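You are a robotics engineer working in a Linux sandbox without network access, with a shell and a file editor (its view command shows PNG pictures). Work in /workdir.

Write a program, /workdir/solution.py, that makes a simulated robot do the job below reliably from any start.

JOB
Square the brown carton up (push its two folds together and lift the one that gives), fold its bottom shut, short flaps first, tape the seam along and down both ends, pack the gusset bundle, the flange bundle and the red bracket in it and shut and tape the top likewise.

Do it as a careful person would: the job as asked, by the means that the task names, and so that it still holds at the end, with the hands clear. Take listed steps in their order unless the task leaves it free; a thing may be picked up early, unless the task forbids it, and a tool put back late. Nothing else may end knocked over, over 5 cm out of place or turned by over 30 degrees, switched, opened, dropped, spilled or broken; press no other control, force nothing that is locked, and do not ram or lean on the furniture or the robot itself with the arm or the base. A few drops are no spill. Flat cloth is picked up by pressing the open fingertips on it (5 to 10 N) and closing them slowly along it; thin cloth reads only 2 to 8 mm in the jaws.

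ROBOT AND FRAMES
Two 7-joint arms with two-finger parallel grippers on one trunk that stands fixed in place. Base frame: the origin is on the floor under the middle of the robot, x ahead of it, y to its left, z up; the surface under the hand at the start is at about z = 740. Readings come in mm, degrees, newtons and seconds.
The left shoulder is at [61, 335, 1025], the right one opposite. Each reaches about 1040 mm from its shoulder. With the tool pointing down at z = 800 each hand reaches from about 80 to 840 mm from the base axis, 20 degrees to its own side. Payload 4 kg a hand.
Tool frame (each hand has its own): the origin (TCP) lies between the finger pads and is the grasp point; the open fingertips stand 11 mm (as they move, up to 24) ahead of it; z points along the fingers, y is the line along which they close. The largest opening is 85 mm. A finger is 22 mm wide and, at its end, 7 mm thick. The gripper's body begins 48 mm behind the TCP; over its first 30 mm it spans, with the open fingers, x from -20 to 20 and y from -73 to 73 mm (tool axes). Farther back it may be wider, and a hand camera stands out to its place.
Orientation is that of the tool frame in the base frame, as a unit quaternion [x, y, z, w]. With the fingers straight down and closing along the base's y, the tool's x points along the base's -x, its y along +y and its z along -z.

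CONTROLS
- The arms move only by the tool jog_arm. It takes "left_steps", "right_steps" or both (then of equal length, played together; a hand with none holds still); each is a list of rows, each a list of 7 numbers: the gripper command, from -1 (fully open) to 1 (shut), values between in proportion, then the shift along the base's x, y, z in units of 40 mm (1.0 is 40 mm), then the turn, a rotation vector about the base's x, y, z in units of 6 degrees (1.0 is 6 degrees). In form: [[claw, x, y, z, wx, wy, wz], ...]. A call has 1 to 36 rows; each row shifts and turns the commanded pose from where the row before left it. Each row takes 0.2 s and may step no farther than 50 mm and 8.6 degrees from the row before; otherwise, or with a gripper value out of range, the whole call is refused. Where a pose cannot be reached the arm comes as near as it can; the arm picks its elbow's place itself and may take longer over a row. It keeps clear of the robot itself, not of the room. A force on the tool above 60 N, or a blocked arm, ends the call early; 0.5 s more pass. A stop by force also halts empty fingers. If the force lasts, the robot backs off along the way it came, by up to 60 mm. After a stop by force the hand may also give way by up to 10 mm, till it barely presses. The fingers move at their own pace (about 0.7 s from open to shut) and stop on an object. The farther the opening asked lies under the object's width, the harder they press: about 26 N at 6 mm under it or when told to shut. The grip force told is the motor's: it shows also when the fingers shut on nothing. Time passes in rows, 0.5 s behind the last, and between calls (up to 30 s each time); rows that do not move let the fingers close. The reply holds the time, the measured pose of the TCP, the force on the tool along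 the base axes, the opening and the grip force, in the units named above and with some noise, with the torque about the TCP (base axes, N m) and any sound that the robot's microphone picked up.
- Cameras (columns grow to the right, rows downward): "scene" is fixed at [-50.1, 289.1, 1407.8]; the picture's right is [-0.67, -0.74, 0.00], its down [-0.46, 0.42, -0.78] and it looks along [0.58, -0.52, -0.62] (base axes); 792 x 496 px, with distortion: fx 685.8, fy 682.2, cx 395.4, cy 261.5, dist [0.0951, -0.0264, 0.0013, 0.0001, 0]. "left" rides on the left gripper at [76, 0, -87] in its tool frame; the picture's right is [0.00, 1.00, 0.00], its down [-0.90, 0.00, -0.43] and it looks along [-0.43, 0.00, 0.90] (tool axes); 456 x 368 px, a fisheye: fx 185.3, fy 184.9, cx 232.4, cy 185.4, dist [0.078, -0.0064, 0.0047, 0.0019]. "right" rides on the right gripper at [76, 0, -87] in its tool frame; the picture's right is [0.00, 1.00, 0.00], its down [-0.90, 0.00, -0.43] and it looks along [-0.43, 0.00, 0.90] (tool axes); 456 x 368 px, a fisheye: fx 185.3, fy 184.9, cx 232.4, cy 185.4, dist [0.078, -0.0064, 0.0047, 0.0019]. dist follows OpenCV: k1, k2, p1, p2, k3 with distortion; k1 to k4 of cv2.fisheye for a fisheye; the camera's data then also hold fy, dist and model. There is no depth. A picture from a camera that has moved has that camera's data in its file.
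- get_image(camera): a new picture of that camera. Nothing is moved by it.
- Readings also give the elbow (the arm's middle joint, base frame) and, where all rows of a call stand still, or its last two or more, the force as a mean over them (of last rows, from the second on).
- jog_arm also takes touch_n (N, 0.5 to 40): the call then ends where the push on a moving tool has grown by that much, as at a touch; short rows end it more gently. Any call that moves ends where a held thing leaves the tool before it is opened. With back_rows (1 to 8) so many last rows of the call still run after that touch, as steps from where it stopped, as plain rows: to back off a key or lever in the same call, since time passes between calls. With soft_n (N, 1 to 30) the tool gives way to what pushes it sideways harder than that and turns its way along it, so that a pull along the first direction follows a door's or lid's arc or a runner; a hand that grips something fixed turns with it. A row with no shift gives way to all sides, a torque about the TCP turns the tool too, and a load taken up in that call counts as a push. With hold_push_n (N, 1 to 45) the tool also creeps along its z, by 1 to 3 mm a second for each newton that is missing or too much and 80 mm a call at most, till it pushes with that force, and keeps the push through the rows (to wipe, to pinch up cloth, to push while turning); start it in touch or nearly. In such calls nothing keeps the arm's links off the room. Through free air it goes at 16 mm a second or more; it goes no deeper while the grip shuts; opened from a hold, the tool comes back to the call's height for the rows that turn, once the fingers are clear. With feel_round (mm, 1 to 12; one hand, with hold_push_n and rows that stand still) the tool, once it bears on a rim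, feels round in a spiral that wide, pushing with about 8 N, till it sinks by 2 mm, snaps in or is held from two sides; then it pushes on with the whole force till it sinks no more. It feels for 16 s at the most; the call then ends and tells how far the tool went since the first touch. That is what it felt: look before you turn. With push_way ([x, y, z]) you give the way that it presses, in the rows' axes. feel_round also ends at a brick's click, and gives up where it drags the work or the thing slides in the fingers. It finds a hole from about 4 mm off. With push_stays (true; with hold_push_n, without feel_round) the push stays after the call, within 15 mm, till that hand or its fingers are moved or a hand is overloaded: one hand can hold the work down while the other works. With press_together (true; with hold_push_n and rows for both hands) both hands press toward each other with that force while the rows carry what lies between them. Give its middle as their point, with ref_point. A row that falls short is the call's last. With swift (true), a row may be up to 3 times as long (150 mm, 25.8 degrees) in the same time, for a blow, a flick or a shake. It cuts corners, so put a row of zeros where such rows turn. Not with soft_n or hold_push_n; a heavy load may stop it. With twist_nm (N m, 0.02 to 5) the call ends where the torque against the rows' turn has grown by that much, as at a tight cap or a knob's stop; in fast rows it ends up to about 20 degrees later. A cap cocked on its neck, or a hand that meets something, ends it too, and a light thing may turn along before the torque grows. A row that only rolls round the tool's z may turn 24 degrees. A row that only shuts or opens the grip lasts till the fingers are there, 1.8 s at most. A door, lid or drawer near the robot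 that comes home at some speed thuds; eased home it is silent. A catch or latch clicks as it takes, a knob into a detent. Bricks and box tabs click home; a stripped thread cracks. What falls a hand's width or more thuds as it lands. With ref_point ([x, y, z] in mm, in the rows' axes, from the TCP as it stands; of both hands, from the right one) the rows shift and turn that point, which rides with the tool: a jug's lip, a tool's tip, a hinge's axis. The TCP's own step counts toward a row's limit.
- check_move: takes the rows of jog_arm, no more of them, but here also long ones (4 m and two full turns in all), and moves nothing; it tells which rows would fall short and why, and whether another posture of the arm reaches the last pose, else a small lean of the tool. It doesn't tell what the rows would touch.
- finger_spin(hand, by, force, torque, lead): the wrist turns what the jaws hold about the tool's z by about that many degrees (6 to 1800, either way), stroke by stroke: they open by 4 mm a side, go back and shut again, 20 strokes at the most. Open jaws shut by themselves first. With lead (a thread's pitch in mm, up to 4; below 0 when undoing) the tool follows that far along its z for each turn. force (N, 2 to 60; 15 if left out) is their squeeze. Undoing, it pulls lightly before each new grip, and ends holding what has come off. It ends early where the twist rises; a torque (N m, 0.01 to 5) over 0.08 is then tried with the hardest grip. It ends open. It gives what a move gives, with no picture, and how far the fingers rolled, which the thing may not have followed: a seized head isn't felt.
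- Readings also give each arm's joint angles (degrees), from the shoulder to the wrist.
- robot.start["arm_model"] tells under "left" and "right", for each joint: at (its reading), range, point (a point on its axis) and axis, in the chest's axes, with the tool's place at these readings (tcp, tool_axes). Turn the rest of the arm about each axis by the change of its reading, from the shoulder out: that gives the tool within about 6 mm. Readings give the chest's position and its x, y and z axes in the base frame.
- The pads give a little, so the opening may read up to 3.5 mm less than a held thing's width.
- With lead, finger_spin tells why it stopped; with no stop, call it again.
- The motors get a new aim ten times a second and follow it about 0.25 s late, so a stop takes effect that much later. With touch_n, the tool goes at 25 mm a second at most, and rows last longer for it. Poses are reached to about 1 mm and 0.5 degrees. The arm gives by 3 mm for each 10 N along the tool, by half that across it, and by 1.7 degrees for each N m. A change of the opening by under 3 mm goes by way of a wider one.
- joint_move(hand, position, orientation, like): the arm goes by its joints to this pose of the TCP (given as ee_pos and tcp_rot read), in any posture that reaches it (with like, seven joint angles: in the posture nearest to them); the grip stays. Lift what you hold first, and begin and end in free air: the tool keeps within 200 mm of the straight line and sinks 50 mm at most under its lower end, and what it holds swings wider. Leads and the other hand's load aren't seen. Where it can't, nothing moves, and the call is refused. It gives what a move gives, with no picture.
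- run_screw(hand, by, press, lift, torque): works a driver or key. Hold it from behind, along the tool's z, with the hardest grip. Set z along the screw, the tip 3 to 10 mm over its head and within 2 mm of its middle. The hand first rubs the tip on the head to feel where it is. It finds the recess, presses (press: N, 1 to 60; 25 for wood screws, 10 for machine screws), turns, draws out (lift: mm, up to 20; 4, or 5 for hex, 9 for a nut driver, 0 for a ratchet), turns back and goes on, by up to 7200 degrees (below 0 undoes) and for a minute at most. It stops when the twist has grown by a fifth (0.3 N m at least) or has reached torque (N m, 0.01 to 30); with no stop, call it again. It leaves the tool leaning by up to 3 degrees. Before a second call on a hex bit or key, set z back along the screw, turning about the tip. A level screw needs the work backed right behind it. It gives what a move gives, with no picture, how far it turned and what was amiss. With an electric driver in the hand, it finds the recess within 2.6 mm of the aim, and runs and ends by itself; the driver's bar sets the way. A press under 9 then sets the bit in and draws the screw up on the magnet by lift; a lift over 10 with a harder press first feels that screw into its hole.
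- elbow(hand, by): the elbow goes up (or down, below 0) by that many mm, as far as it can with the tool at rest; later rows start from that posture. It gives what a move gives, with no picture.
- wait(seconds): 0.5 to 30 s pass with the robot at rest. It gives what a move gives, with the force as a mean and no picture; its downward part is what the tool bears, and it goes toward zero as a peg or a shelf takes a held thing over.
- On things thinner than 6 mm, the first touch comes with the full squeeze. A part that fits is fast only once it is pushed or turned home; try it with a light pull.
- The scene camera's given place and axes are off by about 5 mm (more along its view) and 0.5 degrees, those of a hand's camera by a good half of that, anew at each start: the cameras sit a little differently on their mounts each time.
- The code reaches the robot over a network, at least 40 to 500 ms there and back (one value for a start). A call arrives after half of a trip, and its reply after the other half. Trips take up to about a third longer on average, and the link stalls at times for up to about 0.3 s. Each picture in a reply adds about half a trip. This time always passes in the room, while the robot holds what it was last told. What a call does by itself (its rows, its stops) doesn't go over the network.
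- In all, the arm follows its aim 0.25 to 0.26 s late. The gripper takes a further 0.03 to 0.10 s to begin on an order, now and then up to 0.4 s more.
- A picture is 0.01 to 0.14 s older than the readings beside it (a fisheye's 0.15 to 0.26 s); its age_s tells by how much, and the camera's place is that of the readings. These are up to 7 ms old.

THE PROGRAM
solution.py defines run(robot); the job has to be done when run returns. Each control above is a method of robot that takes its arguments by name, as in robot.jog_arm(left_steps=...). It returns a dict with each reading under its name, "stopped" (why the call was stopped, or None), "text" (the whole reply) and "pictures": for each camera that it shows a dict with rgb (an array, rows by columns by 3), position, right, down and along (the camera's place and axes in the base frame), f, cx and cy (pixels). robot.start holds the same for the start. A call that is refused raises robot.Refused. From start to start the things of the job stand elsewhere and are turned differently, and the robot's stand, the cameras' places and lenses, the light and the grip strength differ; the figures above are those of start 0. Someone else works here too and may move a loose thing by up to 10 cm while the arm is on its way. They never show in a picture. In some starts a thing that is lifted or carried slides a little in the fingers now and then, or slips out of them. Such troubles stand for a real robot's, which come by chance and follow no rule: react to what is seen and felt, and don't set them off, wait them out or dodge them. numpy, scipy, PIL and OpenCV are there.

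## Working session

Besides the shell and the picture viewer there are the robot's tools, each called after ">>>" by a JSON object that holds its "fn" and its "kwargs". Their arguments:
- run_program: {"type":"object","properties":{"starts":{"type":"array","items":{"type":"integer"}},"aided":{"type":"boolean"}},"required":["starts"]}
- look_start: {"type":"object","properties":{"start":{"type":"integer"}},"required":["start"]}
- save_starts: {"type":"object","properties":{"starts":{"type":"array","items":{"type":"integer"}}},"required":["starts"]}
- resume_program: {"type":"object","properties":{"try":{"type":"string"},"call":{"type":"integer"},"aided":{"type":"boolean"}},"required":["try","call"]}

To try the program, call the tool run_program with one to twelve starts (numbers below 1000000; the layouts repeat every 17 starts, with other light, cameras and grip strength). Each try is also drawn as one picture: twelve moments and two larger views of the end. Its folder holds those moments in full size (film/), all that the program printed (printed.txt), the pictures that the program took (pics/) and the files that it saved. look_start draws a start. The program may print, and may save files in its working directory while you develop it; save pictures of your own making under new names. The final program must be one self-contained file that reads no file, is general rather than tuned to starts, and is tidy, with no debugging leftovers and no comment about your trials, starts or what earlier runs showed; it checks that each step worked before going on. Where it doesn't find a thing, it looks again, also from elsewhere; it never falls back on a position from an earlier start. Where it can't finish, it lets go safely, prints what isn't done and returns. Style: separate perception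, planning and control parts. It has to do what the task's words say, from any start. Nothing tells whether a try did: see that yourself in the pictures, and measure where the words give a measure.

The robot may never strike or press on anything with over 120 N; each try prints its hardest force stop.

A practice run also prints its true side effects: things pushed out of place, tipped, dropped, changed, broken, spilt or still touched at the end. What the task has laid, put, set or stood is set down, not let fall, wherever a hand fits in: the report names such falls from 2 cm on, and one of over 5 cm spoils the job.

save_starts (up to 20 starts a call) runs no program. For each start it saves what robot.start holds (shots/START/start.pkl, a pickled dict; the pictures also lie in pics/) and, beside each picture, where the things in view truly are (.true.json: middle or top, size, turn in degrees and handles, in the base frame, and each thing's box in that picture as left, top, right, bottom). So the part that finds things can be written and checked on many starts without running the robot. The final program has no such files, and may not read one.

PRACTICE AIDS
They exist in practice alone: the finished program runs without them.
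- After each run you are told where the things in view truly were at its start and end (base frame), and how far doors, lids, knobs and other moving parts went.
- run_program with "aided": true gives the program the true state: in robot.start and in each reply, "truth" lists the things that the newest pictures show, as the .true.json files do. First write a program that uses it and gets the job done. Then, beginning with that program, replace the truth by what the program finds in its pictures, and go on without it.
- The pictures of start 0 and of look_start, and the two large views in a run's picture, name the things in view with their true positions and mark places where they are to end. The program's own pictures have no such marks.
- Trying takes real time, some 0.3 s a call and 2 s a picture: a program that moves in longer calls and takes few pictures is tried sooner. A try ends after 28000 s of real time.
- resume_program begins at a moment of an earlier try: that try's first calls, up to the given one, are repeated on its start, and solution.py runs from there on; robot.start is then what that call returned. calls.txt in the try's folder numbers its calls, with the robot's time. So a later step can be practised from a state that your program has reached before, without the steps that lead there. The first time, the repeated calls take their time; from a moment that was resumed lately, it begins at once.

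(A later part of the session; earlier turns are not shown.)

```bash
cd /workdir && cat src/g_steps.py
```

```text
# =============================================================================================
# The job
# =============================================================================================
OTHER = {"left": "right", "right": "left"}
ATTEMPTS = 7

SEARCH_PATTERN = np.array([[0, 0, 0], [-30, 130, 0], [-30, -130, 0], [110, 0, 0], [-110, 0, 0],
                           [110, -260, 0], [110, 260, 0]])

# act() tries the step; done() looks whether it has worked; needed: later steps depend on it.
Step = namedtuple("Step", "name act done needed", defaults=[True])


class Worker:
    """What the parts of the job share: the arms, and the carton as it was last seen."""

    def __init__(self, robot):
        self.arms = Arms(robot)
        self.carton, self.shape = at_height(FOLDING_SPOT, LYING), None

    def search(self, hand, around, find, name):
        """Look down at a point, then at points beside it, till find(view, aside) succeeds."""
        for aside in SEARCH_PATTERN:
            pose = looking(self.arms.model[hand], around + aside)
            self.arms.prepare({OTHER[hand]: [parked(OTHER[hand], pose.p)], hand: [pose]})
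            found = find(self.arms.view(hand), aside)
            if found:
                return found
        raise Trouble(f"the {name} is not to be seen")

    def look_for_carton(self, *shapes, hand="right"):
        """Find the carton in one of these shapes, the likeliest first."""
        def find(view, aside):
            guess = Place(self.carton.origin + aside / 2, self.carton.yaw)
            return find_carton([view], guess, shapes, 90 if aside.any() else 30)

        self.carton, self.shape = self.search(hand, self.carton.origin, find, "carton")
        return self.shape

    def carton_stayed(self, *hands):
        """Look at the carton from where the hands are: is it about where it was thought to be?"""
        before = self.carton
        found = find_carton([self.arms.view(hand) for hand in hands], before, [self.shape])
        if not found:
            self.look_for_carton(self.shape, hand="left" if self.arms.holds("right") else "right")
            return False
        self.carton, self.shape = found[0], self.shape._replace(shear=found[1].shear)
        return self.carton.agrees(before, 15, 6)

    def reach_carton(self, plan, spot=None):
        """Bring the hands to the first of the steps plan(), once the carton is seen to stay."""
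        for _ in range(3):
            if spot:
                self.slide_to(spot)
            self.arms.prepare(in_turn(plan()))
            if self.carton_stayed(*plan()[0]):
                self.arms.go(plan()[0])
                return plan()[1:]
        raise Trouble("the carton does not stay where it was seen")

    def clamp(self, beside, tight):
        """Come down beside the carton's ends and press on them."""
        self.arms.descend(beside)
        self.arms.play(tight, speed=30)
        if min(END[hand] * self.arms.force(hand) @ self.carton.along for hand in HANDS) < 3:
            self.let_go()
            raise Trouble("the carton is not between the hands")

    def let_go(self):
        """Part the hands from the carton's ends and lift them past it."""
        left, right = (self.arms.pose(hand).p for hand in HANDS)
        between_hands = Place((left + right) / 2, heading_of(right - left))
        self.carton = at_height(between_hands, self.shape.stance)
        aims = dict(self.arms.aim)
        apart, above = ({hand: shifted(aims[hand], END[hand] * out * self.carton.along + up * Z)
                         for hand in HANDS} for out, up in ((25, 0), (45, 130)))
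        if self.arms.move(apart, speed=40):
            self.arms.go(apart)
        self.arms.go(above)

    def slide_to(self, spot):
        """Slide the standing carton to a spot, unless it is there."""
        goal = at_height(spot, self.shape.stance)
        if self.carton.agrees(goal, 20, 6):
            return
        beside, tight, *way = self.reach_carton(lambda: sliding(self.arms.model, self.carton, goal))
        self.clamp(beside, tight)
        self.arms.move(in_turn(way), speed=60, turn=20)
        self.let_go()


class Forming(Worker):
    """Squaring the carton, standing it up and turning it over, and folding its flaps."""

    def square(self):
        arms = self.arms
        if not self.shape:
            self.look_for_carton(FLAT)
        shear = self.shape.shear

        def plan():
            return [lifted(on_folds(self.carton, shear, -16, -16), 100),
                    on_folds(self.carton, shear, -9, -9), *squaring(self.carton, shear)[0]]

        beside, *raising = self.reach_carton(plan)
        stop = arms.move(beside, touch_n=9)
        if stop:
            if shear < 10:
                self.make_room("left" if "left hand" in stop else "right")
            raise Trouble("there was no room for the fingers beside a fold")
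        arms.play(on_folds(self.carton, shear, *((18, 13) if shear < 10 else (5, 2))), speed=25)
        arms.play(in_turn(raising[:3]), speed=40, rest=2)
        arms.play(in_turn(raising[3:]), speed=60)
        self.carton = squaring(self.carton, shear)[1]
        off_fold = shifted(raising[-1]["right"], 48 * Z + 15 * self.carton.along)
        arms.move({"right": off_fold}, speed=30)
        arms.move({"right": shifted(arms.aim["right"], 60 * Z),
                   "left": shifted(arms.aim["left"], 100 * Z - 30 * self.carton.along)})

    def make_room(self, hand):
        """Press on the flat carton and draw it away from what lies beside this hand's fold."""
        before, self.carton = self.carton, self.carton.moved(-16 * END[hand])
        self.arms.play(in_turn([lifted(self.arms.aim, 40), on_flat_carton(before, 15)]), rest=0)
        self.arms.play(in_turn([on_flat_carton(before, 0), on_flat_carton(self.carton, 0),
                                on_flat_carton(self.carton, 20)]), speed=20)

    def is_square(self):
        return self.look_for_carton(*ON_ITS_SIDE).shear > SQUARE_ENOUGH

    def carry(self, stages, spot=None):
        """Clamp the carton between the hands, take it through stages() and set it down."""
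        def clamps(stage, half):
            return both_hands(clamp_from_side, stage[0], half, *stage[1:])

        def plan():
            first, *others = stages()
            return [lifted(clamps((*first[:2], first[2] + 15), 145), 110), clamps(first, 135),
                    *[clamps(stage, 105) for stage in (first, *others)]]

        beside, tight, *way, down = self.reach_carton(plan, spot)
        self.clamp(beside, tight)
        if not self.arms.move(in_turn(way), turn=28):
            self.arms.move(down, speed=15, touch_n=4)
        self.let_go()

    def stand_up(self):
        if self.shape.shear < SQUARE_ENOUGH:
            self.square()
        else:
            self.carry(lambda: standing_up(self.carton, self.shape.shear))

    def is_inverted(self):
        return self.look_for_carton(Shape(INVERTED), *ON_ITS_SIDE).stance == INVERTED

    def turn_over(self):
        if self.shape.stance == LYING:
            self.stand_up()
        else:
            self.carry(lambda: turning_over(self.carton), FOLDING_SPOT)

    def is_upright(self):
        return self.look_for_carton(Shape(UPRIGHT), shut(INVERTED), shut(LYING)).stance == UPRIGHT

    def fold(self, on_flap, start, angle, rest):
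        """Fold two facing flaps past `rest`, hold them there to set the creases, and let go."""
        def steps(first, last):
            angles = np.linspace(first, last, int(abs(last - first) / 12) + 2)
            return [both_hands(on_flap, self.carton, a) for a in angles]

        def plan():
            beside = both_hands(on_flap, self.carton, start, 20)
            return [lifted(beside, 95), beside, *steps(start, angle)]

        beside, *folding = self.reach_carton(plan, FOLDING_SPOT)
        self.arms.descend(beside)
        self.arms.play(in_turn(folding), speed=60)
        self.arms.wait(20)
        self.arms.move(in_turn(steps(angle, rest - 10)), speed=60)
        self.arms.move(lifted(self.arms.aim, 90), speed=150)

    def fold_short(self):
        """The top flaps are not pushed as deep as the bottom ones, for the goods lie under them."""
        deepest = 160 if self.shape.stance == INVERTED else 144
        self.fold(on_short_flap, np.clip(self.shape.short, 0, 70), deepest, SHORT_REST)

    def short_are_folded(self):
        shapes = [Shape(self.shape.stance, 90, short) for short in (SHORT_REST, 60, 30, 0)]
        return self.look_for_carton(*shapes).short > SHORT_REST - 12

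    def fold_long(self):
        self.fold(on_long_flap, np.clip(self.shape.long, 0, 30), 96, LONG_REST)

    def long_are_folded(self):
        shapes = [Shape(self.shape.stance, 90, SHORT_REST, long) for long in (LONG_REST, 25, 0)]
        return self.look_for_carton(*shapes).long > LONG_REST - 11


class Taping(Worker):
    """Taking the tape gun, running it over the seam and putting it back."""

    def __init__(self, robot):
        super().__init__(robot)
        self.gun_near = GUN_SIDE    # where to look for the gun
        self.gun_home = None        # where it was taken from, till it is seen to lie there again
        self.hold = None
        self.light_gap = 20.0
        self.taped = set()          # the stances in which a strip has been laid in one piece

    def tape(self):
        self.return_gun()
        self.slide_to(TAPING_SPOT)
        place, lie = self.look_for_gun()
        if lie is not FACE_UP:
            self.gun_home = place
            raise Trouble("the tape gun does not lie face up")
        place = self.take_gun(place, lie)
        try:
            self.bring_gun_to_seam(place)
            self.lay_tape()
            self.bring_gun_from_seam()
        except Trouble:
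            self.withdraw()
            raise
        self.put_gun_down()

    def is_taped(self):
        """Look at the seam from above and from both ends; a glare hides tape only in one view."""
        ajar = [Shape(self.shape.stance, 90, SHORT_REST, long) for long in (LONG_REST, 75)]
        shape = self.look_for_carton(shut(self.shape.stance), *ajar)
        if not (shape.shut and shape.stance in self.taped):
            return False
        from_above = tape_contrasts([self.arms.view("right")], self.carton)
        self.reach_carton(lambda: [both_hands(clamp_from_above, self.carton, 130, 150, FULL_GAP)])
        from_ends = tape_contrasts([self.arms.view(hand) for hand in HANDS], self.carton)
        return np.maximum(from_above, from_ends).min() >= TAPE_CONTRAST

    def return_gun(self):
        """If the gun has fallen, bring it back to where it lay, and right it there."""
        for _ in range(4):
            astray = self.gun_astray()
            if not astray:
                return
            place, lie = astray
            if lie is FACE_UP or not place.agrees(self.gun_home, 90, 35):
                self.fetch_gun(place, lie)
            elif lie is FACE_DOWN:
                self.turn_gun_over(place)
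            else:
                self.tip_gun_over(place, lie)
        raise Trouble("the tape gun does not come to lie as it lay")

    def gun_is_back(self):
        return not self.gun_astray()

    def gun_astray(self):
        """The gun's place and lie, unless it lies as it was found."""
        found = self.gun_home and self.look_for_gun()
        return self.gun_home and found

    def look_for_gun(self):
        found = self.search("right", self.gun_near, lambda view, _: find_gun(view), "tape gun")
        self.note_gun(*found)
        return found

    def note_gun(self, place, lie):
        self.gun_near = place.origin
        if self.gun_home and lie is FACE_UP and place.agrees(self.gun_home, 25, 15):
            self.gun_home = None

    def fetch_gun(self, place, lie):
        place = self.take_gun(place, lie)
        if self.arms.holds("right") and place.agrees(self.gun_home, 250, 70):
            way = skimming(place, gun_hanging(self.gun_home, self.hold), self.hold)
            self.arms.move({"right": way}, speed=150, turn=30)
        self.put_gun_down()

    def tip_gun_over(self, place, lie):
        _, beside, pushed = way = way_to_tip_gun(place, lie)
        self.arms.prepare({"right": way})
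        self.arms.descend({"right": beside})
        self.arms.move({"right": pushed}, touch_n=9)

    def turn_gun_over(self, place):
        """Turn the gun that lies face down over, end over end, and leave it where it belongs."""
        arms, model = self.arms, self.arms.model["right"]
        (on_end, *lifting), flight, laying = way_to_turn_gun(model, place, self.gun_home)
        arms.prepare({"right": [shifted(on_end, 90 * Z)._replace(gap=GUN_GAP), on_end, *lifting,
                                *flight, *laying]})
        arms.descend({"right": on_end})
        self.grip_lightly()
        arms.move({"right": lifting}, speed=80)
        arms.grip("right", 0)
        arms.move({"right": flight}, speed=150, turn=30)
        if arms.holds("right"):
            arms.move({"right": shifted(laying[0], -50 * Z)}, speed=25, touch_n=2)
            arms.grip("right", self.light_gap)
            height = arms.aim["right"].p[2]
            laying = [shifted(pose, min(0.0, height - pose.p[2]) * Z) for pose in laying]
            arms.move({"right": laying}, speed=60)
        arms.grip("right", GUN_GAP)
        self.gun_near = arms.emptied_over["right"]

    def take_gun(self, place, lie):
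        """Lift the gun by its handle just off the bench. Returns where it lay."""
        arms, taking = self.arms, partial(taking_gun, as_if_face_up(place, lie))
        slant = arms.model["right"].easiest(taking, (GRIP_SLANT, 10, 0, -12), 12)
        arms.prepare({"left": [parked("left", arms.model["right"].wrist(taking(slant)[0]))]})
        arms.prepare({"right": taking(slant)})
        found = find_gun_again(arms.view("right"), place)
        if not found:
            raise Trouble("the tape gun is no longer where it was seen")
        place = as_if_face_up(*found)
        _, near, on_handle, *lifting = taking_gun(place, slant)
        arms.go({"right": near})
        arms.descend({"right": on_handle})
        self.grip_lightly()
        self.gun_home, self.hold = self.gun_home or place, gun_hold(HELD_SLANT, *ON_HANDLE)
        arms.move({"right": lifting}, speed=60)
        arms.grip("right", 0)
        self.see_hold()
        return place

    def grip_lightly(self):
        gap = self.light_gap
        for _ in range(3):
            self.arms.grip("right", gap)
            if self.arms.squeeze("right") > 7:
                self.light_gap = gap
                return
            gap -= 0.3 * (9 - self.arms.squeeze("right"))
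        self.arms.grip("right", GUN_GAP)
        raise Trouble("the tape gun's handle is not between the fingers")

    def see_hold(self):
        """Look how the gun sits in the hand. Returns whether it is seen there."""
        hold = self.arms.holds("right") and find_hold(self.arms.view("right"))
        self.hold = hold or self.hold
        return bool(hold)

    def put_gun_down(self):
        """Lay the gun where it was taken from, if the hand still has it."""
        arms = self.arms
        if not self.hold:
            return

        def on_tip(share):
            hanging = hand_on_gun(gun_hanging(self.gun_home, self.hold), self.hold)
            pitch = share * max(0.0, slant_of(self.hold) - GRIP_SLANT)
            return hand_on_gun(gun_on_tip(self.gun_home, pitch), self.hold)._replace(R=hanging.R)

        if arms.holds("right") and np.linalg.norm(arms.aim["right"].p - on_tip(1).p) > 45:
            arms.rise("right", height=GUN_FLIGHT_HEIGHT)
            arms.go({"right": arms.model["right"].raised(on_tip(1), GUN_FLIGHT_HEIGHT)}, turn=30)
            arms.go({"right": shifted(on_tip(1), 35 * Z)})
        if arms.holds("right"):
            self.see_hold()
            arms.go({"right": shifted(on_tip(1), 15 * Z)})
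        if arms.holds("right"):
            arms.move({"right": shifted(on_tip(1), -2 * Z)}, speed=30)
            arms.grip("right", self.light_gap)
            arms.move({"right": [on_tip(share) for share in (0.7, 0.4, 0.2, 0.05)]}, speed=50)
        arms.grip("right", GUN_GAP)
        self.hold, self.gun_near = None, arms.emptied_over["right"]
        if arms.aim["right"].p[2] < BENCH + 100:
            arms.move({"right": shifted(arms.aim["right"], -110 * arms.aim["right"].R[:, 2])})
            found = find_gun_again(arms.view("right"), self.gun_home)
            if found:
                self.note_gun(*found)

    def withdraw(self):
        """Take the gun off the carton, and then the left hand that may be pinning it."""
        arms, hold = self.arms, self.hold
        arms.take_aim_from_readings("right")
        aim = arms.aim["right"]
        along, _, up = self.carton.local(aim.p + aim.R @ hold.R.T @ (ROLLER - hold.p))
        away = shifted(aim, np.clip(along / 6, -20, 20) * self.carton.along + 10 * Z)
        arms.move({"right": [away, shifted(away, Z * max(0.0, 110 - up))]}, speed=60)
        arms.rise("left")

    def hold_shut(self, along):
        """Press both long flaps down with the left hand; that also pins the carton."""
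        up = -6
        for _ in range(6):
            self.arms.play({"left": holding_down(self.carton, along, up)}, speed=50)
            push = self.arms.force("left")[2]
            if push > 14:
                return
            up -= np.clip(17 - push, 2, 8)
        raise Trouble("the left hand does not find the carton's top")

    def leave_top(self, along):
        for up, across in ((30, 0), (60, -130)):
            self.arms.go({"left": holding_down(self.carton, along, up, across)}, speed=100)

    def bring_gun_to_seam(self, place):
        arms = self.arms
        self.reach_carton(lambda: [{"left": looking(arms.model["left"], self.carton.origin)}])
        if not self.carton.agrees(at_height(TAPING_SPOT, self.shape.stance), 30, 8):
            raise Trouble("the carton has been moved from where it is to be taped")
        arms.prepare({"left": [holding_down(self.carton, 75, 70, -150),
                               holding_down(self.carton, 75, -20)]})
        way = [hand_for_roll(self.carton, roll, self.hold) for roll in TO_SEAM]
        if arms.holds("right"):
            arms.move({"right": [*way_to_carton(place, self.carton, self.hold), way[0]]},
                      speed=150, turn=30, rest=0)
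        if not arms.holds("right"):
            raise Trouble("the tape gun has slipped out of the hand")
        arms.go({"right": way[0]}, turn=30)
        arms.swing_elbow("right", TAPING_SWIVEL)
        arms.play({"right": way[1:]}, speed=150, turn=30)
        if not self.see_hold() or slant_of(self.hold) < 35:
            raise Trouble("the tape gun does not sit in the fingers as it should")
        arms.go({"right": hand_for_roll(self.carton, TO_SEAM[-1], self.hold)})

    def lay_tape(self):
        arms = self.arms
        arms.go({"left": holding_down(self.carton, 75, 70)})
        self.hold_shut(75)
        arms.wait(1.5)
        roller = Roller(arms, self.carton, self.hold, TO_SEAM[-1])
        roller.press(*FIRST_TAIL)
        arms.heard = ""
        roller.press(*OVER_FIRST_EDGE)
        self.leave_top(75)
        roller.press(*ALONG_SEAM)
        roller.glide(*TO_EDGE)
        arms.go({"left": holding_down(self.carton, 0, 30)})
        self.hold_shut(0)
        roller.glide(*ROUND_EDGE)
        roller.press(*DOWN_SECOND_END)
        if "snap" not in arms.heard:
            self.taped.add(self.shape.stance)
        roller.press(*SECOND_TAIL)
        arms.heard = ""
        for roll in CUTTING:
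            roller.press(roll)
            if "snap" in arms.heard:
                break
        roller.glide(FROM_SEAM[0], rest=0)

    def bring_gun_from_seam(self):
        arms = self.arms
        arms.take_aim_from_readings("right")
        arms.play({"right": [hand_for_roll(self.carton, FROM_SEAM[1], self.hold),
                             *way_to_carton(self.gun_home, self.carton, self.hold)[::-1]]},
                  speed=150, turn=30)
        self.leave_top(0)


class Packing(Worker):
    """Taking the goods and setting them in the carton."""

    def __init__(self, robot):
        super().__init__(robot)
        self.filled = {good.colour: 0.0 for good in GOODS}      # areas seen in the carton
        self.dropped = {}                                       # where a good left the hand

    def pack(self, good):
        self.slide_to(FOLDING_SPOT)
        place, side = self.take_good(good)

        def in_carton(up):
            return in_slot(good, self.carton, side, up)

        try:
            for _ in range(3):
                self.arms.go({"left": in_carton(200)})
                if self.carton_stayed("left"):
                    break
        except Trouble:
            self.set_down(good, partial(on_good, good, place))
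            raise
        self.set_down(good, in_carton)

    def is_packed(self, good):
        self.look_for_carton(Shape(UPRIGHT), hand="left")
        area = area_packed(good.colour, self.arms.view("left"), self.carton)
        if area < self.filled[good.colour] + 600:
            return False
        self.filled[good.colour] = area
        return True

    def take_good(self, good):
        arms, model = self.arms, self.arms.model["left"]

        def find(view, _=None):
            return find_good(good, view, self.carton, self.dropped.get(good))

        for _ in range(3):
            place = self.search("left", self.dropped.get(good, GOODS_SIDE), find, good.name)
            place, side, path = way_to_pack(model, good, place, self.carton)
            arms.prepare({"left": path})
            seen = find(arms.view("left"))
            if seen and good.symmetric:
                seen = Place(seen.origin, nearest_turn(seen.yaw, place.yaw, 180))
            if seen and seen.agrees(place, 15, 8):
                break
        else:
            raise Trouble(f"the {good.name} does not stay where it was seen")
        arms.go({"left": on_good(good, seen, 45, 72)})
        arms.descend({"left": on_good(good, seen)})
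        arms.grip("left", 0, rest=5)
        if not arms.holds("left"):
            raise Trouble(f"the {good.name} is not between the fingers")
        arms.move({"left": [on_good(good, seen, 50),
                            model.raised(on_good(good, seen), CARRY_HEIGHT)]})
        return seen, side

    def set_down(self, good, pose_at):
        """Lower the good through pose_at(height) till it touches, and leave it there."""
        arms = self.arms
        if arms.holds("left"):
            arms.go({"left": pose_at(200)})
        if arms.holds("left"):
            arms.move({"left": [pose_at(95), pose_at(30)]}, speed=80)
        if arms.holds("left"):
            arms.move({"left": pose_at(-8)}, speed=25, touch_n=5)
            letting_go = shifted(arms.aim["left"], Z)._replace(gap=arms.gap("left") + 11)
            arms.move({"left": letting_go}, rest=4)
        else:
            print(f"The {good.name} has slipped out of the hand.")
            self.dropped[good] = arms.emptied_over["left"]
        arms.move({"left": shifted(arms.aim["left"], -60 * arms.aim["left"].R[:, 2])}, speed=60)
        arms.go({"left": pose_at(200)}, rest=3)


class Job(Forming, Taping, Packing):
    def steps(self):
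        return [Step("square the carton up", self.square, self.is_square),
                Step("stand it bottom up", self.stand_up, self.is_inverted),
                *self.closing("bottom"),
                Step("turn it over", self.turn_over, self.is_upright),
                *[Step(f"pack the {good.name}", partial(self.pack, good),
                       partial(self.is_packed, good)) for good in GOODS],
                *self.closing("top")]

    def closing(self, end):
        return [Step(f"fold the short {end} flaps", self.fold_short, self.short_are_folded),
                Step(f"fold the long {end} flaps", self.fold_long, self.long_are_folded),
                Step(f"tape the {end}", self.tape, self.is_taped),
                Step(f"put the tape gun back after the {end}", self.return_gun, self.gun_is_back,
                     needed=False)]

    def attempt(self, step, part):
        """Run a part of a step, once the gun is out of the hand. Trouble ends with the hands up."""
        try:
            self.put_gun_down()
            return part()
        except (Trouble, self.arms.robot.Refused) as trouble:
            print(f"Trying to {step.name}: {trouble}.")
            self.arms.rise(*HANDS)
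            return False

    def perform(self, step):
        for _ in range(ATTEMPTS):
            self.attempt(step, step.act)
            if self.attempt(step, step.done):
                return True
            print(f"Not yet done: {step.name}.")
        return False


def run(robot):
    job = Job(robot)
    undone = []
    for step in job.steps():
        if any(earlier.needed for earlier in undone) or not job.perform(step):
            undone.append(step)
    job.arms.rise(*HANDS)
    if undone:
        print("Not done: " + ", ".join(step.name for step in undone) + ".")
    else:
        print("The carton is packed, shut and taped.")
```

```bash
cd /workdir && cat src/e_paths.py src/f_control.py
```

```text
# =============================================================================================
# Planning: hand poses
# =============================================================================================
CLAMP_GAP, FOLD_GAP, GUN_GAP = 55.0, 30.0, 58.0


def both_hands(pose_of, *args, **options):
    return {hand: pose_of(hand, *args, **options) for hand in HANDS}


def in_turn(steps):
    """[{hand: pose}, ...] as {hand: [poses]}."""
    return {hand: [step[hand] for step in steps] for hand in steps[0]}


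def lifted(step, by):
    return {hand: shifted(pose, Z * by) for hand, pose in step.items()}


def looking(model, target):
    """A point of the bench in the middle of what the fingers leave of the camera's view."""
    way = unit((target - model.shoulder) * [1, 1, 0])
    over = model.shoulder + way * max((target - model.shoulder) @ way - 45, 320)
    return model.raised(Pose(over, axes(-Z, way), FULL_GAP))


def parked(hand, other):
    """A hand on its own side, well clear of where the other hand's wrist is to be."""
    aside = max(-END[hand] * y for y in (FOLDING_SPOT.origin[1], other[1])) + 340
    return Pose(np.array([400.0, -END[hand] * aside, CLEAR_HEIGHT]), axes(-Z, X))


def leaning(hand, carton, lean):
    """Fingers down, camera toward this hand's end of the carton, wrist leant that way."""
    outward = END[hand] * carton.along
    return axes(-outward * sin(lean) - Z * cos(lean), outward)


# ---- squaring
def folds(carton, shear):
    """The carton's left fold on the bench, and the right fold that rises."""
    return (carton.at(-LENGTH / 2, 0, 5),
            carton.at(LENGTH / 2 + WIDTH * cos(shear), 0, 5 + WIDTH * sin(shear)))


def on_folds(carton, shear, push_left, push_right):
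    """Fingertips against the two folds, leaning out of the way of the walls as these rise."""
    low, high = folds(carton, shear)
    lean_left = np.interp(shear, [20, 75, 90, 115, 130], [0, 20, 30, 40, 50])
    lean_right = np.interp(shear, [20, 60, 130], [0, 25, 50])
    low = low + carton.along * push_left + Z * (22 * sin(lean_left) - 3.5)
    return {"left": placed(low, leaning("left", carton, lean_left),
                           [-FINGER_HALF, 0, 23], FOLD_GAP),
            "right": placed(high + push_right * unit(low - high),
                            leaning("right", carton, -lean_right),
                            [-FINGER_HALF, 0, 14], FOLD_GAP)}


def on_flat_carton(carton, up):
    """Fingertips on top of the flat carton, near its folds."""
    return lifted(on_folds(carton, FLAT.shear, 50, 50), 3.5 + up)


def squaring(carton, shear):
    """Steps that raise the right fold to well past square, as the card springs back.

    The carton is slid into the room that it frees, away from what lies beside its left fold.
    """
    steps = []
    for angle in (6, 10, 20, 30, 45, 60, 75, 90, 100, 115, 130):
        if angle > shear:
            slide = 0.9 * WIDTH * max(0.0, cos(shear) - max(cos(angle), 0.0))
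            steps.append(on_folds(carton.moved(slide), angle,
                                  np.interp(angle, [6, 10, 20, 30], [18, 12, 8, 3]),
                                  np.interp(angle, [6, 10, 20, 30], [13, 9, 5, 0])))
    return steps, carton.moved(slide + 22)


# ---- carrying the carton between both hands
def clamp_from_side(hand, carton, half, roll, tilt):
    """Open fingertips on an end wall, `half` from the carton's middle, the hand behind them.

    At roll 0 the camera hangs below the hand; at 90 it faces the robot. Tilt takes the wrist
    away from the camera's side.
    """
    outward = END[hand] * carton.along
    back = rot(-carton.along, roll) @ Z
    edge = FINGER_HALF * np.sign(tilt)
    R = axes(-outward * cos(tilt) - back * sin(tilt), -back)
    return placed(carton.origin + outward * half + back * edge, R, [-edge, 0, 21], CLAMP_GAP)


def clamp_from_above(hand, carton, half, up, gap=CLAMP_GAP, roll=10):
    """Open fingers flat against an end wall, pointing down."""
    R = rot(carton.along, -roll * END[hand]) @ leaning(hand, carton, 6)
    return placed(carton.at(END[hand] * half, 0, up), R, [-FINGER_HALF, 0, 21], gap)


def on_the_way(start, goal, k):
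    return Place(start.origin + k * (goal.origin - start.origin),
                 start.yaw + k * nearest_turn(goal.yaw - start.yaw, 0))


def sliding(models, carton, goal):
    """Steps that come down beside the standing carton's ends, clamp it and slide it to a goal.

    A hand leans aside along its wall where it would come too near to its shoulder.
    """
    way = [on_the_way(carton, goal, k) for k in np.linspace(0, 1, 7)]
    stages = [(carton, 138, 115), (carton, 130, 20), *[(place, 107, 20) for place in way]]

    def path(hand, roll):
        return [clamp_from_above(hand, *stage, roll=roll) for stage in stages]

    paths = [path(hand, models[hand].easiest(partial(path, hand), (10, 30, -30), 4))
             for hand in HANDS]
    return [dict(zip(HANDS, poses)) for poses in zip(*paths)]


def standing_up(carton, shear):
    """Stages (place, roll, tilt) that take the lying carton onto its top flaps."""
    middle = carton.moved(WIDTH / 2 * cos(shear), 0, WIDTH / 2 * sin(shear) - 6)
    high = at_height(FOLDING_SPOT, 900)
    return ([(middle, 0, 48), (middle.moved(up=35), 0, 48)]
            + [(on_the_way(middle.moved(up=35), high, k), 0, 48 - 28 * k ** 2) for k in (0.5, 1)]
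            + [(high, roll, max(1, 20 - roll / 3)) for roll in range(15, 91, 15)]
            + [(at_height(high, INVERTED + up), 90, 1) for up in (20, -15)])


def turning_over(carton):
    """Stages (place, roll, tilt) that take the carton from its top flaps onto its bottom."""
    high = at_height(FOLDING_SPOT, INVERTED + 65)
    return ([(carton, 20, 35), (carton.moved(up=65), 20, 35)]
            + [(high, 20, tilt) for tilt in (25, 15, 5, 0)]
            + [(high, 20 - roll, 0) for roll in range(15, 181, 15)]
            + [(high, -160, tilt) for tilt in (-5, -15, -25, -35)]
            + [(at_height(high, UPRIGHT + up), -160, -35) for up in (20, -22)])


# ---- flaps
def on_short_flap(hand, carton, angle, off=0.0):
    """Shut fingertips on the outer face of this hand's short flap, folded in by `angle`."""
    outward = END[hand] * carton.along
    R = leaning(hand, carton, np.interp(angle, [130, 160], [25, 8]))
    normal = outward * cos(angle) + Z * sin(angle)
    point = (carton.at(END[hand] * (HALF_LENGTH - 2), 0, SHORT_HINGE)
             + 53 * (Z * cos(angle) - outward * sin(angle)) + normal * (2 + off))
    return placed(point, R, [-FINGER_HALF * np.sign(normal @ R[:, 0]), 0, 24], 0)


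def on_long_flap(hand, carton, angle, off=0.0):
    """Shut fingertips on a long flap: the left hand has the near one, the right the far one."""
    outward, R = END[hand] * carton.across, leaning(hand, carton, 45)
    normal = outward * cos(angle) + Z * sin(angle)
    point = (carton.at(0, END[hand] * (HALF_WIDTH - 2), LONG_HINGE)
             + 58 * (Z * cos(angle) - outward * sin(angle)) + normal * (2 + off))
    return placed(point, R, [FINGER_HALF, -7 * np.sign(outward @ R[:, 1]), 24], 0)


def holding_down(carton, along, up, across=0.0):
    """Open left hand with a fingertip on each long flap, `up` over the shut carton's top."""
    way = heading(carton.yaw + 45)
    R = axes(way * sin(50) - Z * cos(50), Z)
    return placed(carton.at(along, across, TOP + up), R, [-FINGER_HALF, 0, 21], FULL_GAP)


# ---- the tape gun
def hand_on_gun(gun, hold, gap=None):
    return Pose(gun.p + gun.R @ hold.p, gun.R @ hold.R, gap)


def gun_on_tip(place, pitch):
    """The gun at its place on the bench, its handle raised by `pitch` about its tip."""
    return placed(place.at(*GUN_TIP), place.R @ rot(Y, pitch), GUN_TIP)


def taking_gun(place, slant):
    """The hand behind the gun's handle, on it, and lifting it as the gun droops onto the hand."""
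    grip = gun_hold(slant, *ON_HANDLE)
    on_handle, *lifting = [hand_on_gun(gun_on_tip(place, share * (HELD_SLANT - slant)), grip)
                           for share in (0, 0.35, 0.7, 1)]
    coming = [shifted(on_handle, -back * on_handle.R[:, 2]) for back in (110, 60, 0)]
    return ([pose._replace(gap=GUN_GAP) for pose in coming]
            + [pose._replace(R=on_handle.R) for pose in lifting])


def as_if_face_up(place, lie):
    """Where a gun that lay face up would be taken just as this one is to be taken.

    In the other lies the plate is in the fingers' way, so they go farther back on the handle.
    """
    usual = np.array([ON_HANDLE[0], HANDLE_Y, 0])
    along, across, up = lie.p + lie.R @ (usual if lie is FACE_UP else usual - 24 * X) - usual
    return place.moved(along, across, max(up, -7))


def gun_hanging(place, hold):
    """The gun with its tip at its place, as it hangs in this hold from a hand that took it."""
    return gun_on_tip(place, max(0.0, slant_of(hold) - GRIP_SLANT))


def skimming(place, goal, hold):
    """The hand's way from the gun's place to a pose of the gun, so low that a fall does no harm.

    The gun stays flat as long as it can, for so it would land face up.
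    """
    flat = gun_hanging(place, hold)
    start, end = (np.array([*(gun.p + gun.R @ ROLLER)[:2], SKIM_HEIGHT]) for gun in (flat, goal))
    guns = [placed(start + k * (end - start), between(flat, goal, k * k).R, ROLLER)
            for k in np.linspace(0, 1, 9)]
    return [hand_on_gun(gun, hold) for gun in guns]


def way_to_tip_gun(place, lie):
    """Shut fingertips push against the top of the roll of a gun that stands on its edge."""
    R = place.R @ lie.R
    top = place.origin + place.R @ lie.p + R @ [*ROLL_MIDDLE, 0] + 36 * Z
    hand = axes(-Z, heading(nearest_turn(place.yaw, 0, 180)))
    return [placed(top + out * R[:, 2] + up * Z, hand, [0, 0, 24], 0)
            for out, up in ((50, 70), (50, 0), (-15, 0))]


def on_handle_end(place, face, facing, pitch, slant=0.0):
    """The hand on the end of the gun's handle, which is raised about the gun's tip."""
    tip, end = GUN_TIP * [1, face, 1], np.array([HANDLE_END, face * HANDLE_Y, -3])
    return Pose(place.at(*(tip + rot(Y, pitch) @ (end - tip))),
                axes(place.along * sin(slant) - Z * cos(slant), facing * place.along))


def way_to_turn_gun(model, place, home):
    """Paths that lift a face-down gun till it hangs, take it home and lay it down face up.

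    It turns in the fingers, and its tip is drawn over the bench, so the hand stays in reach.
    """
    def way(facing):
        lifting = [on_handle_end(place.moved(-1.8 * pitch), -1, facing, pitch)
                   for pitch in (0, 20, 40, 60, 90)]
        laying = [on_handle_end(home, 1, -facing, pitch, min(35, 15 + pitch / 2))
                  for pitch in (75, 62, 48, 35, 24, 12, 1)]
        lifting[-1] = model.raised(lifting[-1], 1050)
        q, room = model.best_posture(lifting[::-1])
        flight = model.flight(q, lifting[-1], shifted(laying[0], 15 * Z))
        return min(room, model.ease(q, [lifting[-1], *flight, *laying])), lifting, flight, laying

    return best_of(way(facing) for facing in (1, -1))[1:]


def gun_rolling(carton, point, pitch):
    """The gun with its roller at a point in the carton's frame; its handle leads at `pitch`."""
    x = -(carton.along * cos(pitch) + Z * sin(pitch))
    return placed(carton.at(*point), axes(carton.across, x), ROLLER)


def roller_give(hand, roller, force):
    """How far a force on the roller moves it, by the give of the arm that holds the gun."""
    lever = roller - hand.p
    return (hand.R @ ([0.15, 0.15, 0.3] * (force @ hand.R))
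            + np.radians(1.7e-3) * np.cross(np.cross(lever, force), lever))


# The roller's middle in the carton's frame, the gun's pitch, and the force on the roller.
Roll = namedtuple("Roll", "point pitch push")


def in_air(along, across, up, pitch):
    return Roll(np.array([along, across, up], float), pitch, np.zeros(3))


def on_carton(along, up, facing, pitch, force):
    """The roller on a point of the carton whose face looks up, tipped by `facing` along it."""
    normal = np.array([sin(facing), 0.0, cos(facing)])
    return Roll(np.array([along, 0.0, up]) + ROLLER_RADIUS * normal, pitch, force * normal)


BESIDE_CARTON = in_air(50, 260, 0, 45)
TO_SEAM = [in_air(0, 180, 125, 45), in_air(-150, 70, 115, 55), in_air(-150, 0, 75, 70),
           in_air(-146, 0, -12, 88)]
FIRST_TAIL = [on_carton(-HALF_LENGTH, up, -90, 88, 5.8) for up in (-12, 24)]
# The long flaps end short of the end wall, so the roller climbs the first edge in two steps.
OVER_FIRST_EDGE = [on_carton(along, up, facing, 88, force) for along, up, facing, force in (
    (-HALF_LENGTH, 42, -90, 5.8), (-HALF_LENGTH, 45, -55, 5.8), (-107, TOP, -40, 5.8),
    (-104, TOP, -25, 6), (-90, TOP, -15, 6.8), (-62, TOP, 0, 7.5))]
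ALONG_SEAM = [on_carton(along, TOP, 0, pitch, 8)
              for along, pitch in ((-62, 88), (-10, 86), (45, 82), (104, 75))]
# Pressing with the handle low would pry the gun in the jaws, so the roller passes the second
# edge lightly.
TO_EDGE = [on_carton(104, TOP, 0, 65, 3), on_carton(107, TOP, 0, 30, 2)]
ROUND_EDGE = [on_carton(112, TOP, 0, 27, 2), in_air(121, 0, 63, 24), in_air(128, 0, 56, 21),
              in_air(130, 0, 48, 20), in_air(130, 0, 40, 20)]
DOWN_SECOND_END = [on_carton(HALF_LENGTH, up, 90, 20, 5.6) for up in (40, 24)]
SECOND_TAIL = [on_carton(HALF_LENGTH, -7, 90, 20, 5.6)]
CUTTING = [on_carton(HALF_LENGTH, -7, 90, pitch, 5) for pitch in range(42, 67, 4)]
FROM_SEAM = [in_air(152, 0, -5, 45), in_air(156, 130, -5, 45)]


def way_to_carton(place, carton, hold):
    """The low way from the gun's place to beside the carton."""
    return skimming(place, gun_rolling(carton, *BESIDE_CARTON[:2]), hold)


def hand_for_roll(carton, roll, hold):
    """The hand's aim for a roll, deeper by what the arm gives under its push."""
    hand = hand_on_gun(gun_rolling(carton, roll.point, roll.pitch), hold)
    return shifted(hand, -roller_give(hand, carton.at(*roll.point), carton.R @ roll.push))


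# ---- goods
def on_good(good, place, up=0.0, gap=None):
    return Pose(place.at(good.grip_along, 0, good.grip_up + 22.5 + up), axes(-Z, place.along), gap)


def in_slot(good, carton, side, up=0.0):
    """The hand that holds a good `up` over its slot, its camera on that side of the carton.

    It leans away from the nearer end wall and, higher up, keeps to the carton's middle.
    """
    lean = good.slot / 3 * np.interp(up, [95, 200], [1, 0])
    R = rot(carton.across, -lean) @ axes(-Z, side * carton.across)
    along = good.slot * np.interp(up, [22, 95, 200], [1, 0.5, 0])
    return Pose(carton.at(along, -20 * side, FLOOR + good.grip_up + 22.5 + up), R)


def way_to_pack(model, good, place, carton):
    """Of the ways round to take a good and to set it in, the one that leaves the arm most room."""
    places = [place, place.turned(180)][:1 + good.symmetric]
    ways = []
    for place, side in product(places, (1, -1)):
        taking = [on_good(good, place, 100, 72), on_good(good, place), on_good(good, place, 50),
                  model.raised(on_good(good, place), CARRY_HEIGHT)]
        setting = [in_slot(good, carton, side, up) for up in (200, 95, 0)]
        q, room = model.best_posture(taking[::-1])
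        room = min(room, model.ease(q, [taking[-1], *model.flight(q, taking[-1], setting[0]),
                                        *setting]))
        ways.append((min(room, 12) + side, place, side,
                     [*taking, *model.flight(q, taking[-1], setting[0]), *setting]))
    return max(ways, key=lambda way: way[0])[1:]


# =============================================================================================
# Control
# =============================================================================================
ROW_TIME, ROW_SHIFT, ROW_TURN, MOST_ROWS = 0.2, 40.0, 6.0, 36


class Arms:
    """Turns hand paths into robot calls and keeps track of where the hands were told to be."""

    def __init__(self, robot):
        self.robot = robot
        self.reading = robot.start
        self.model = {hand: ArmModel(robot.start, hand) for hand in HANDS}
        self.aim = {hand: self.pose(hand)._replace(gap=FULL_GAP) for hand in HANDS}
        self.mount_error = {hand: mount_error(robot.start["pictures"][hand], self.pose(hand))
                            for hand in HANDS}
        self.heard = ""
        self.emptied_over = {}      # the point of the bench over which each hand last lost its load

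    # ---- readings
    def pose(self, hand):
        return Pose(np.array(self.reading[hand + "_ee_pos"]),
                    Rotation.from_quat(self.reading[hand + "_tcp_rot"]).as_matrix(), self.gap(hand))

    def force(self, hand):
        return np.array(self.reading[hand + "_force"])

    def joints(self, hand):
        return np.array(self.reading[hand + "_joint angles"])

    def gap(self, hand):
        return self.reading[hand + "_opening"]

    def squeeze(self, hand):
        return self.reading[hand + "_gripper_force"]

    def holds(self, hand):
        return self.gap(hand) > 12 and self.squeeze(hand) > 4

    def view(self, hand):
        picture = self.robot.get_image(camera=hand)["pictures"][hand]
        return View(picture, self.pose(hand), self.mount_error[hand])

    def note(self, reading):
        loaded = [hand for hand in HANDS if self.holds(hand)]
        self.reading = reading
        self.heard += " " + str(reading.get("heard") or "")
        for hand in loaded:
            if not self.holds(hand):
                self.emptied_over[hand] = np.array([*self.pose(hand).p[:2], BENCH])

    def wait(self, seconds):
        self.note(self.robot.wait(seconds=seconds))

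    def take_aim_from_readings(self, *hands):
        for hand in hands:
            self.aim[hand] = self.pose(hand)._replace(gap=self.aim[hand].gap)

    # ---- motion
    def rows(self, paths, speed, turn, rest):
        """Rows that play the hands' paths together, and the aims that they end at."""
        aim, rows = {hand: self.aim[hand] for hand in paths}, {hand: [] for hand in paths}
        for goals in zip(*paths.values()):
            steps = {hand: (goal.p - aim[hand].p, turn_between(aim[hand].R, goal.R))
                     for hand, goal in zip(paths, goals)}
            time = max(max(np.linalg.norm(shift) / speed, np.linalg.norm(spin) / turn)
                       for shift, spin in steps.values())
            count = max(1, int(np.ceil(time / ROW_TIME - 1e-6)))
            for hand, goal in zip(paths, goals):
                aim[hand] = goal._replace(gap=aim[hand].gap if goal.gap is None else goal.gap)
                shift, spin = steps[hand]
                row = [1 - 2 * aim[hand].gap / FULL_GAP,
                       *(shift / count / ROW_SHIFT), *(spin / count / ROW_TURN)]
                rows[hand] += [[float(v) for v in row]] * count
        for hand in paths:
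            rows[hand] += [rows[hand][-1][:1] + [0.0] * 6] * rest
        return rows, aim

    def move(self, paths, speed=100, turn=25, rest=3, **options):
        """Play paths {hand: pose or poses}. Returns why the robot stopped early, or None."""
        paths = {hand: [path] if isinstance(path, Pose) else path for hand, path in paths.items()}
        rows, aim = self.rows(paths, speed, turn, rest)
        for first in range(0, len(next(iter(rows.values()))), MOST_ROWS):
            steps = {hand + "_steps": rows[hand][first:first + MOST_ROWS] for hand in rows}
            self.note(self.robot.jog_arm(**steps, **options))
            if self.reading["stopped"]:
                break
        self.aim.update(aim)
        if self.reading["stopped"]:
            self.take_aim_from_readings(*HANDS)
        elif "out of reach" in self.reading["text"]:
            self.take_aim_from_readings(*paths)
            return "out of reach"
        return self.reading["stopped"]

    def play(self, paths, **options):
        """Play paths that must run to their end."""
        stop = self.move(paths, **options)
        if stop:
            raise Trouble(f"a hand was stopped ({stop})")

    def fly(self, goals, speed=220, turn=40, rest=3):
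        flights = {hand: self.model[hand].flight(self.joints(hand), self.aim[hand], goal)
                   for hand, goal in goals.items()}
        count = max(map(len, flights.values()))
        return self.move({hand: resampled(self.aim[hand], flight, count)
                          for hand, flight in flights.items()}, speed, turn, rest)

    def go(self, goals, **options):
        """Take hands through free air to {hand: pose}, and make sure that they get there."""
        for _ in range(4):
            stop = self.fly(goals, **options)
            if stop and "limit" in stop:
                raise Trouble(f"a hand met something on its way ({stop})")
            off = [hand for hand, goal in goals.items()
                   if np.linalg.norm(self.pose(hand).p - goal.p) > 4
                   or np.linalg.norm(turn_between(self.pose(hand).R, goal.R)) > 1.2]
            if not off:
                return
            self.take_aim_from_readings(*off)
        raise Trouble(f"the {off[0]} hand cannot get to where it is needed")

    def descend(self, goals):
        """Move into a narrow place, ready to stop at anything that is in the way."""
        if self.move(goals, touch_n=9):
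            raise Trouble("something is in the way of the fingers")

    def grip(self, hand, gap, rest=4):
        self.move({hand: self.aim[hand]._replace(gap=gap)}, rest=rest)

    def rise(self, *hands, height=CLEAR_HEIGHT):
        """Lift hands to where they pass over everything on the bench."""
        goals = {hand: self.model[hand].raised(self.aim[hand], height) for hand in hands
                 if self.aim[hand].p[2] < height - 20}
        if goals:
            self.move(goals, speed=220, rest=0)

    def prepare(self, paths):
        """Take hands over the top to the first of {hand: poses}, in postures that suit them all."""
        self.rise(*paths)
        highs = {hand: self.model[hand].raised(path[0]) for hand, path in paths.items()}
        for hand, path in paths.items():
            model, q, aim = self.model[hand], self.joints(hand), self.aim[hand]
            room = model.ease(q, [aim, *model.flight(q, aim, highs[hand]), *path])
            if room < 10:
                posture, best = model.best_posture([highs[hand], *path])
                if best > room + 2:
                    self.change_posture(hand, highs[hand], posture)
        firsts = {hand: path[0] for hand, path in paths.items()}
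        if any(np.linalg.norm(highs[hand].p - firsts[hand].p) > 1 for hand in paths):
            self.fly(highs, rest=0)
        self.go(firsts)

    def swing_elbow(self, hand, swivel):
        posture = self.model[hand].posture(self.aim[hand], swivel)
        if np.abs(posture - self.joints(hand)).max() > 10:
            self.change_posture(hand, self.aim[hand], posture)

    def change_posture(self, hand, pose, like):
        try:
            self.note(self.robot.joint_move(
                hand=hand, position=pose.p.tolist(), like=like.tolist(),
                orientation=Rotation.from_matrix(pose.R).as_quat().tolist()))
        except self.robot.Refused:
            return
        self.aim[hand] = pose._replace(gap=self.aim[hand].gap)
        if self.reading["stopped"]:
            self.take_aim_from_readings(*HANDS)


class Roller:
    """Runs the roller of the held gun over the carton.

    The robot keeps up the push by itself. Each roll goes on from where the last one ended, so
    what the hand creeps for that carries over and makes up for errors in what was seen.
    """

    def __init__(self, arms, carton, hold, roll):
        self.arms, self.carton, self.hold, self.roll = arms, carton, hold, roll
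        self.weight, self.gap = arms.force("right") * Z, arms.gap("right")

    def drift(self, hand):
        return hand.p - hand_for_roll(self.carton, self.roll, self.hold).p

    def glide(self, *rolls, rest=3, **options):
        drift, path = self.drift(self.arms.aim["right"]), []
        for goal in rolls:
            count = int(abs(goal.pitch - self.roll.pitch) / 3) + 1
            path += [hand_for_roll(self.carton,
                                   Roll(*(a + k * (b - a) for a, b in zip(self.roll, goal))),
                                   self.hold) for k in np.linspace(0, 1, count + 1)[1:]]
            self.roll = goal
        self.arms.play({"right": [shifted(pose, drift) for pose in path]},
                       speed=30, turn=14, rest=rest, **options)
        if abs(self.arms.gap("right") - self.gap) > 6:
            raise Trouble("the tape gun has given way in the fingers")
        if np.linalg.norm(self.drift(self.arms.pose("right"))) > 28:
            raise Trouble("the roller does not meet the carton where it should")

    def press(self, *rolls):
        """Roll on through these, pushing as each says."""
        for roll in rolls:
            wanted, normal = np.linalg.norm(roll.push), self.carton.R @ unit(roll.push)
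            for _ in range(3):
                self.glide(roll, rest=5, push_way=(-normal).tolist(), hold_push_n=float(wanted))
                if (self.arms.force("right") - self.weight) @ normal > 0.7 * wanted:
                    break


def resampled(start, path, count):
    """The path from `start` as `count` evenly spread poses."""
    poses = [start] + path
    marks = np.linspace(0, len(path), count + 1)[1:]
    firsts = np.minimum(marks.astype(int), len(path) - 1)
    return [between(poses[i], poses[i + 1], mark - i) for i, mark in zip(firsts, marks)]
```

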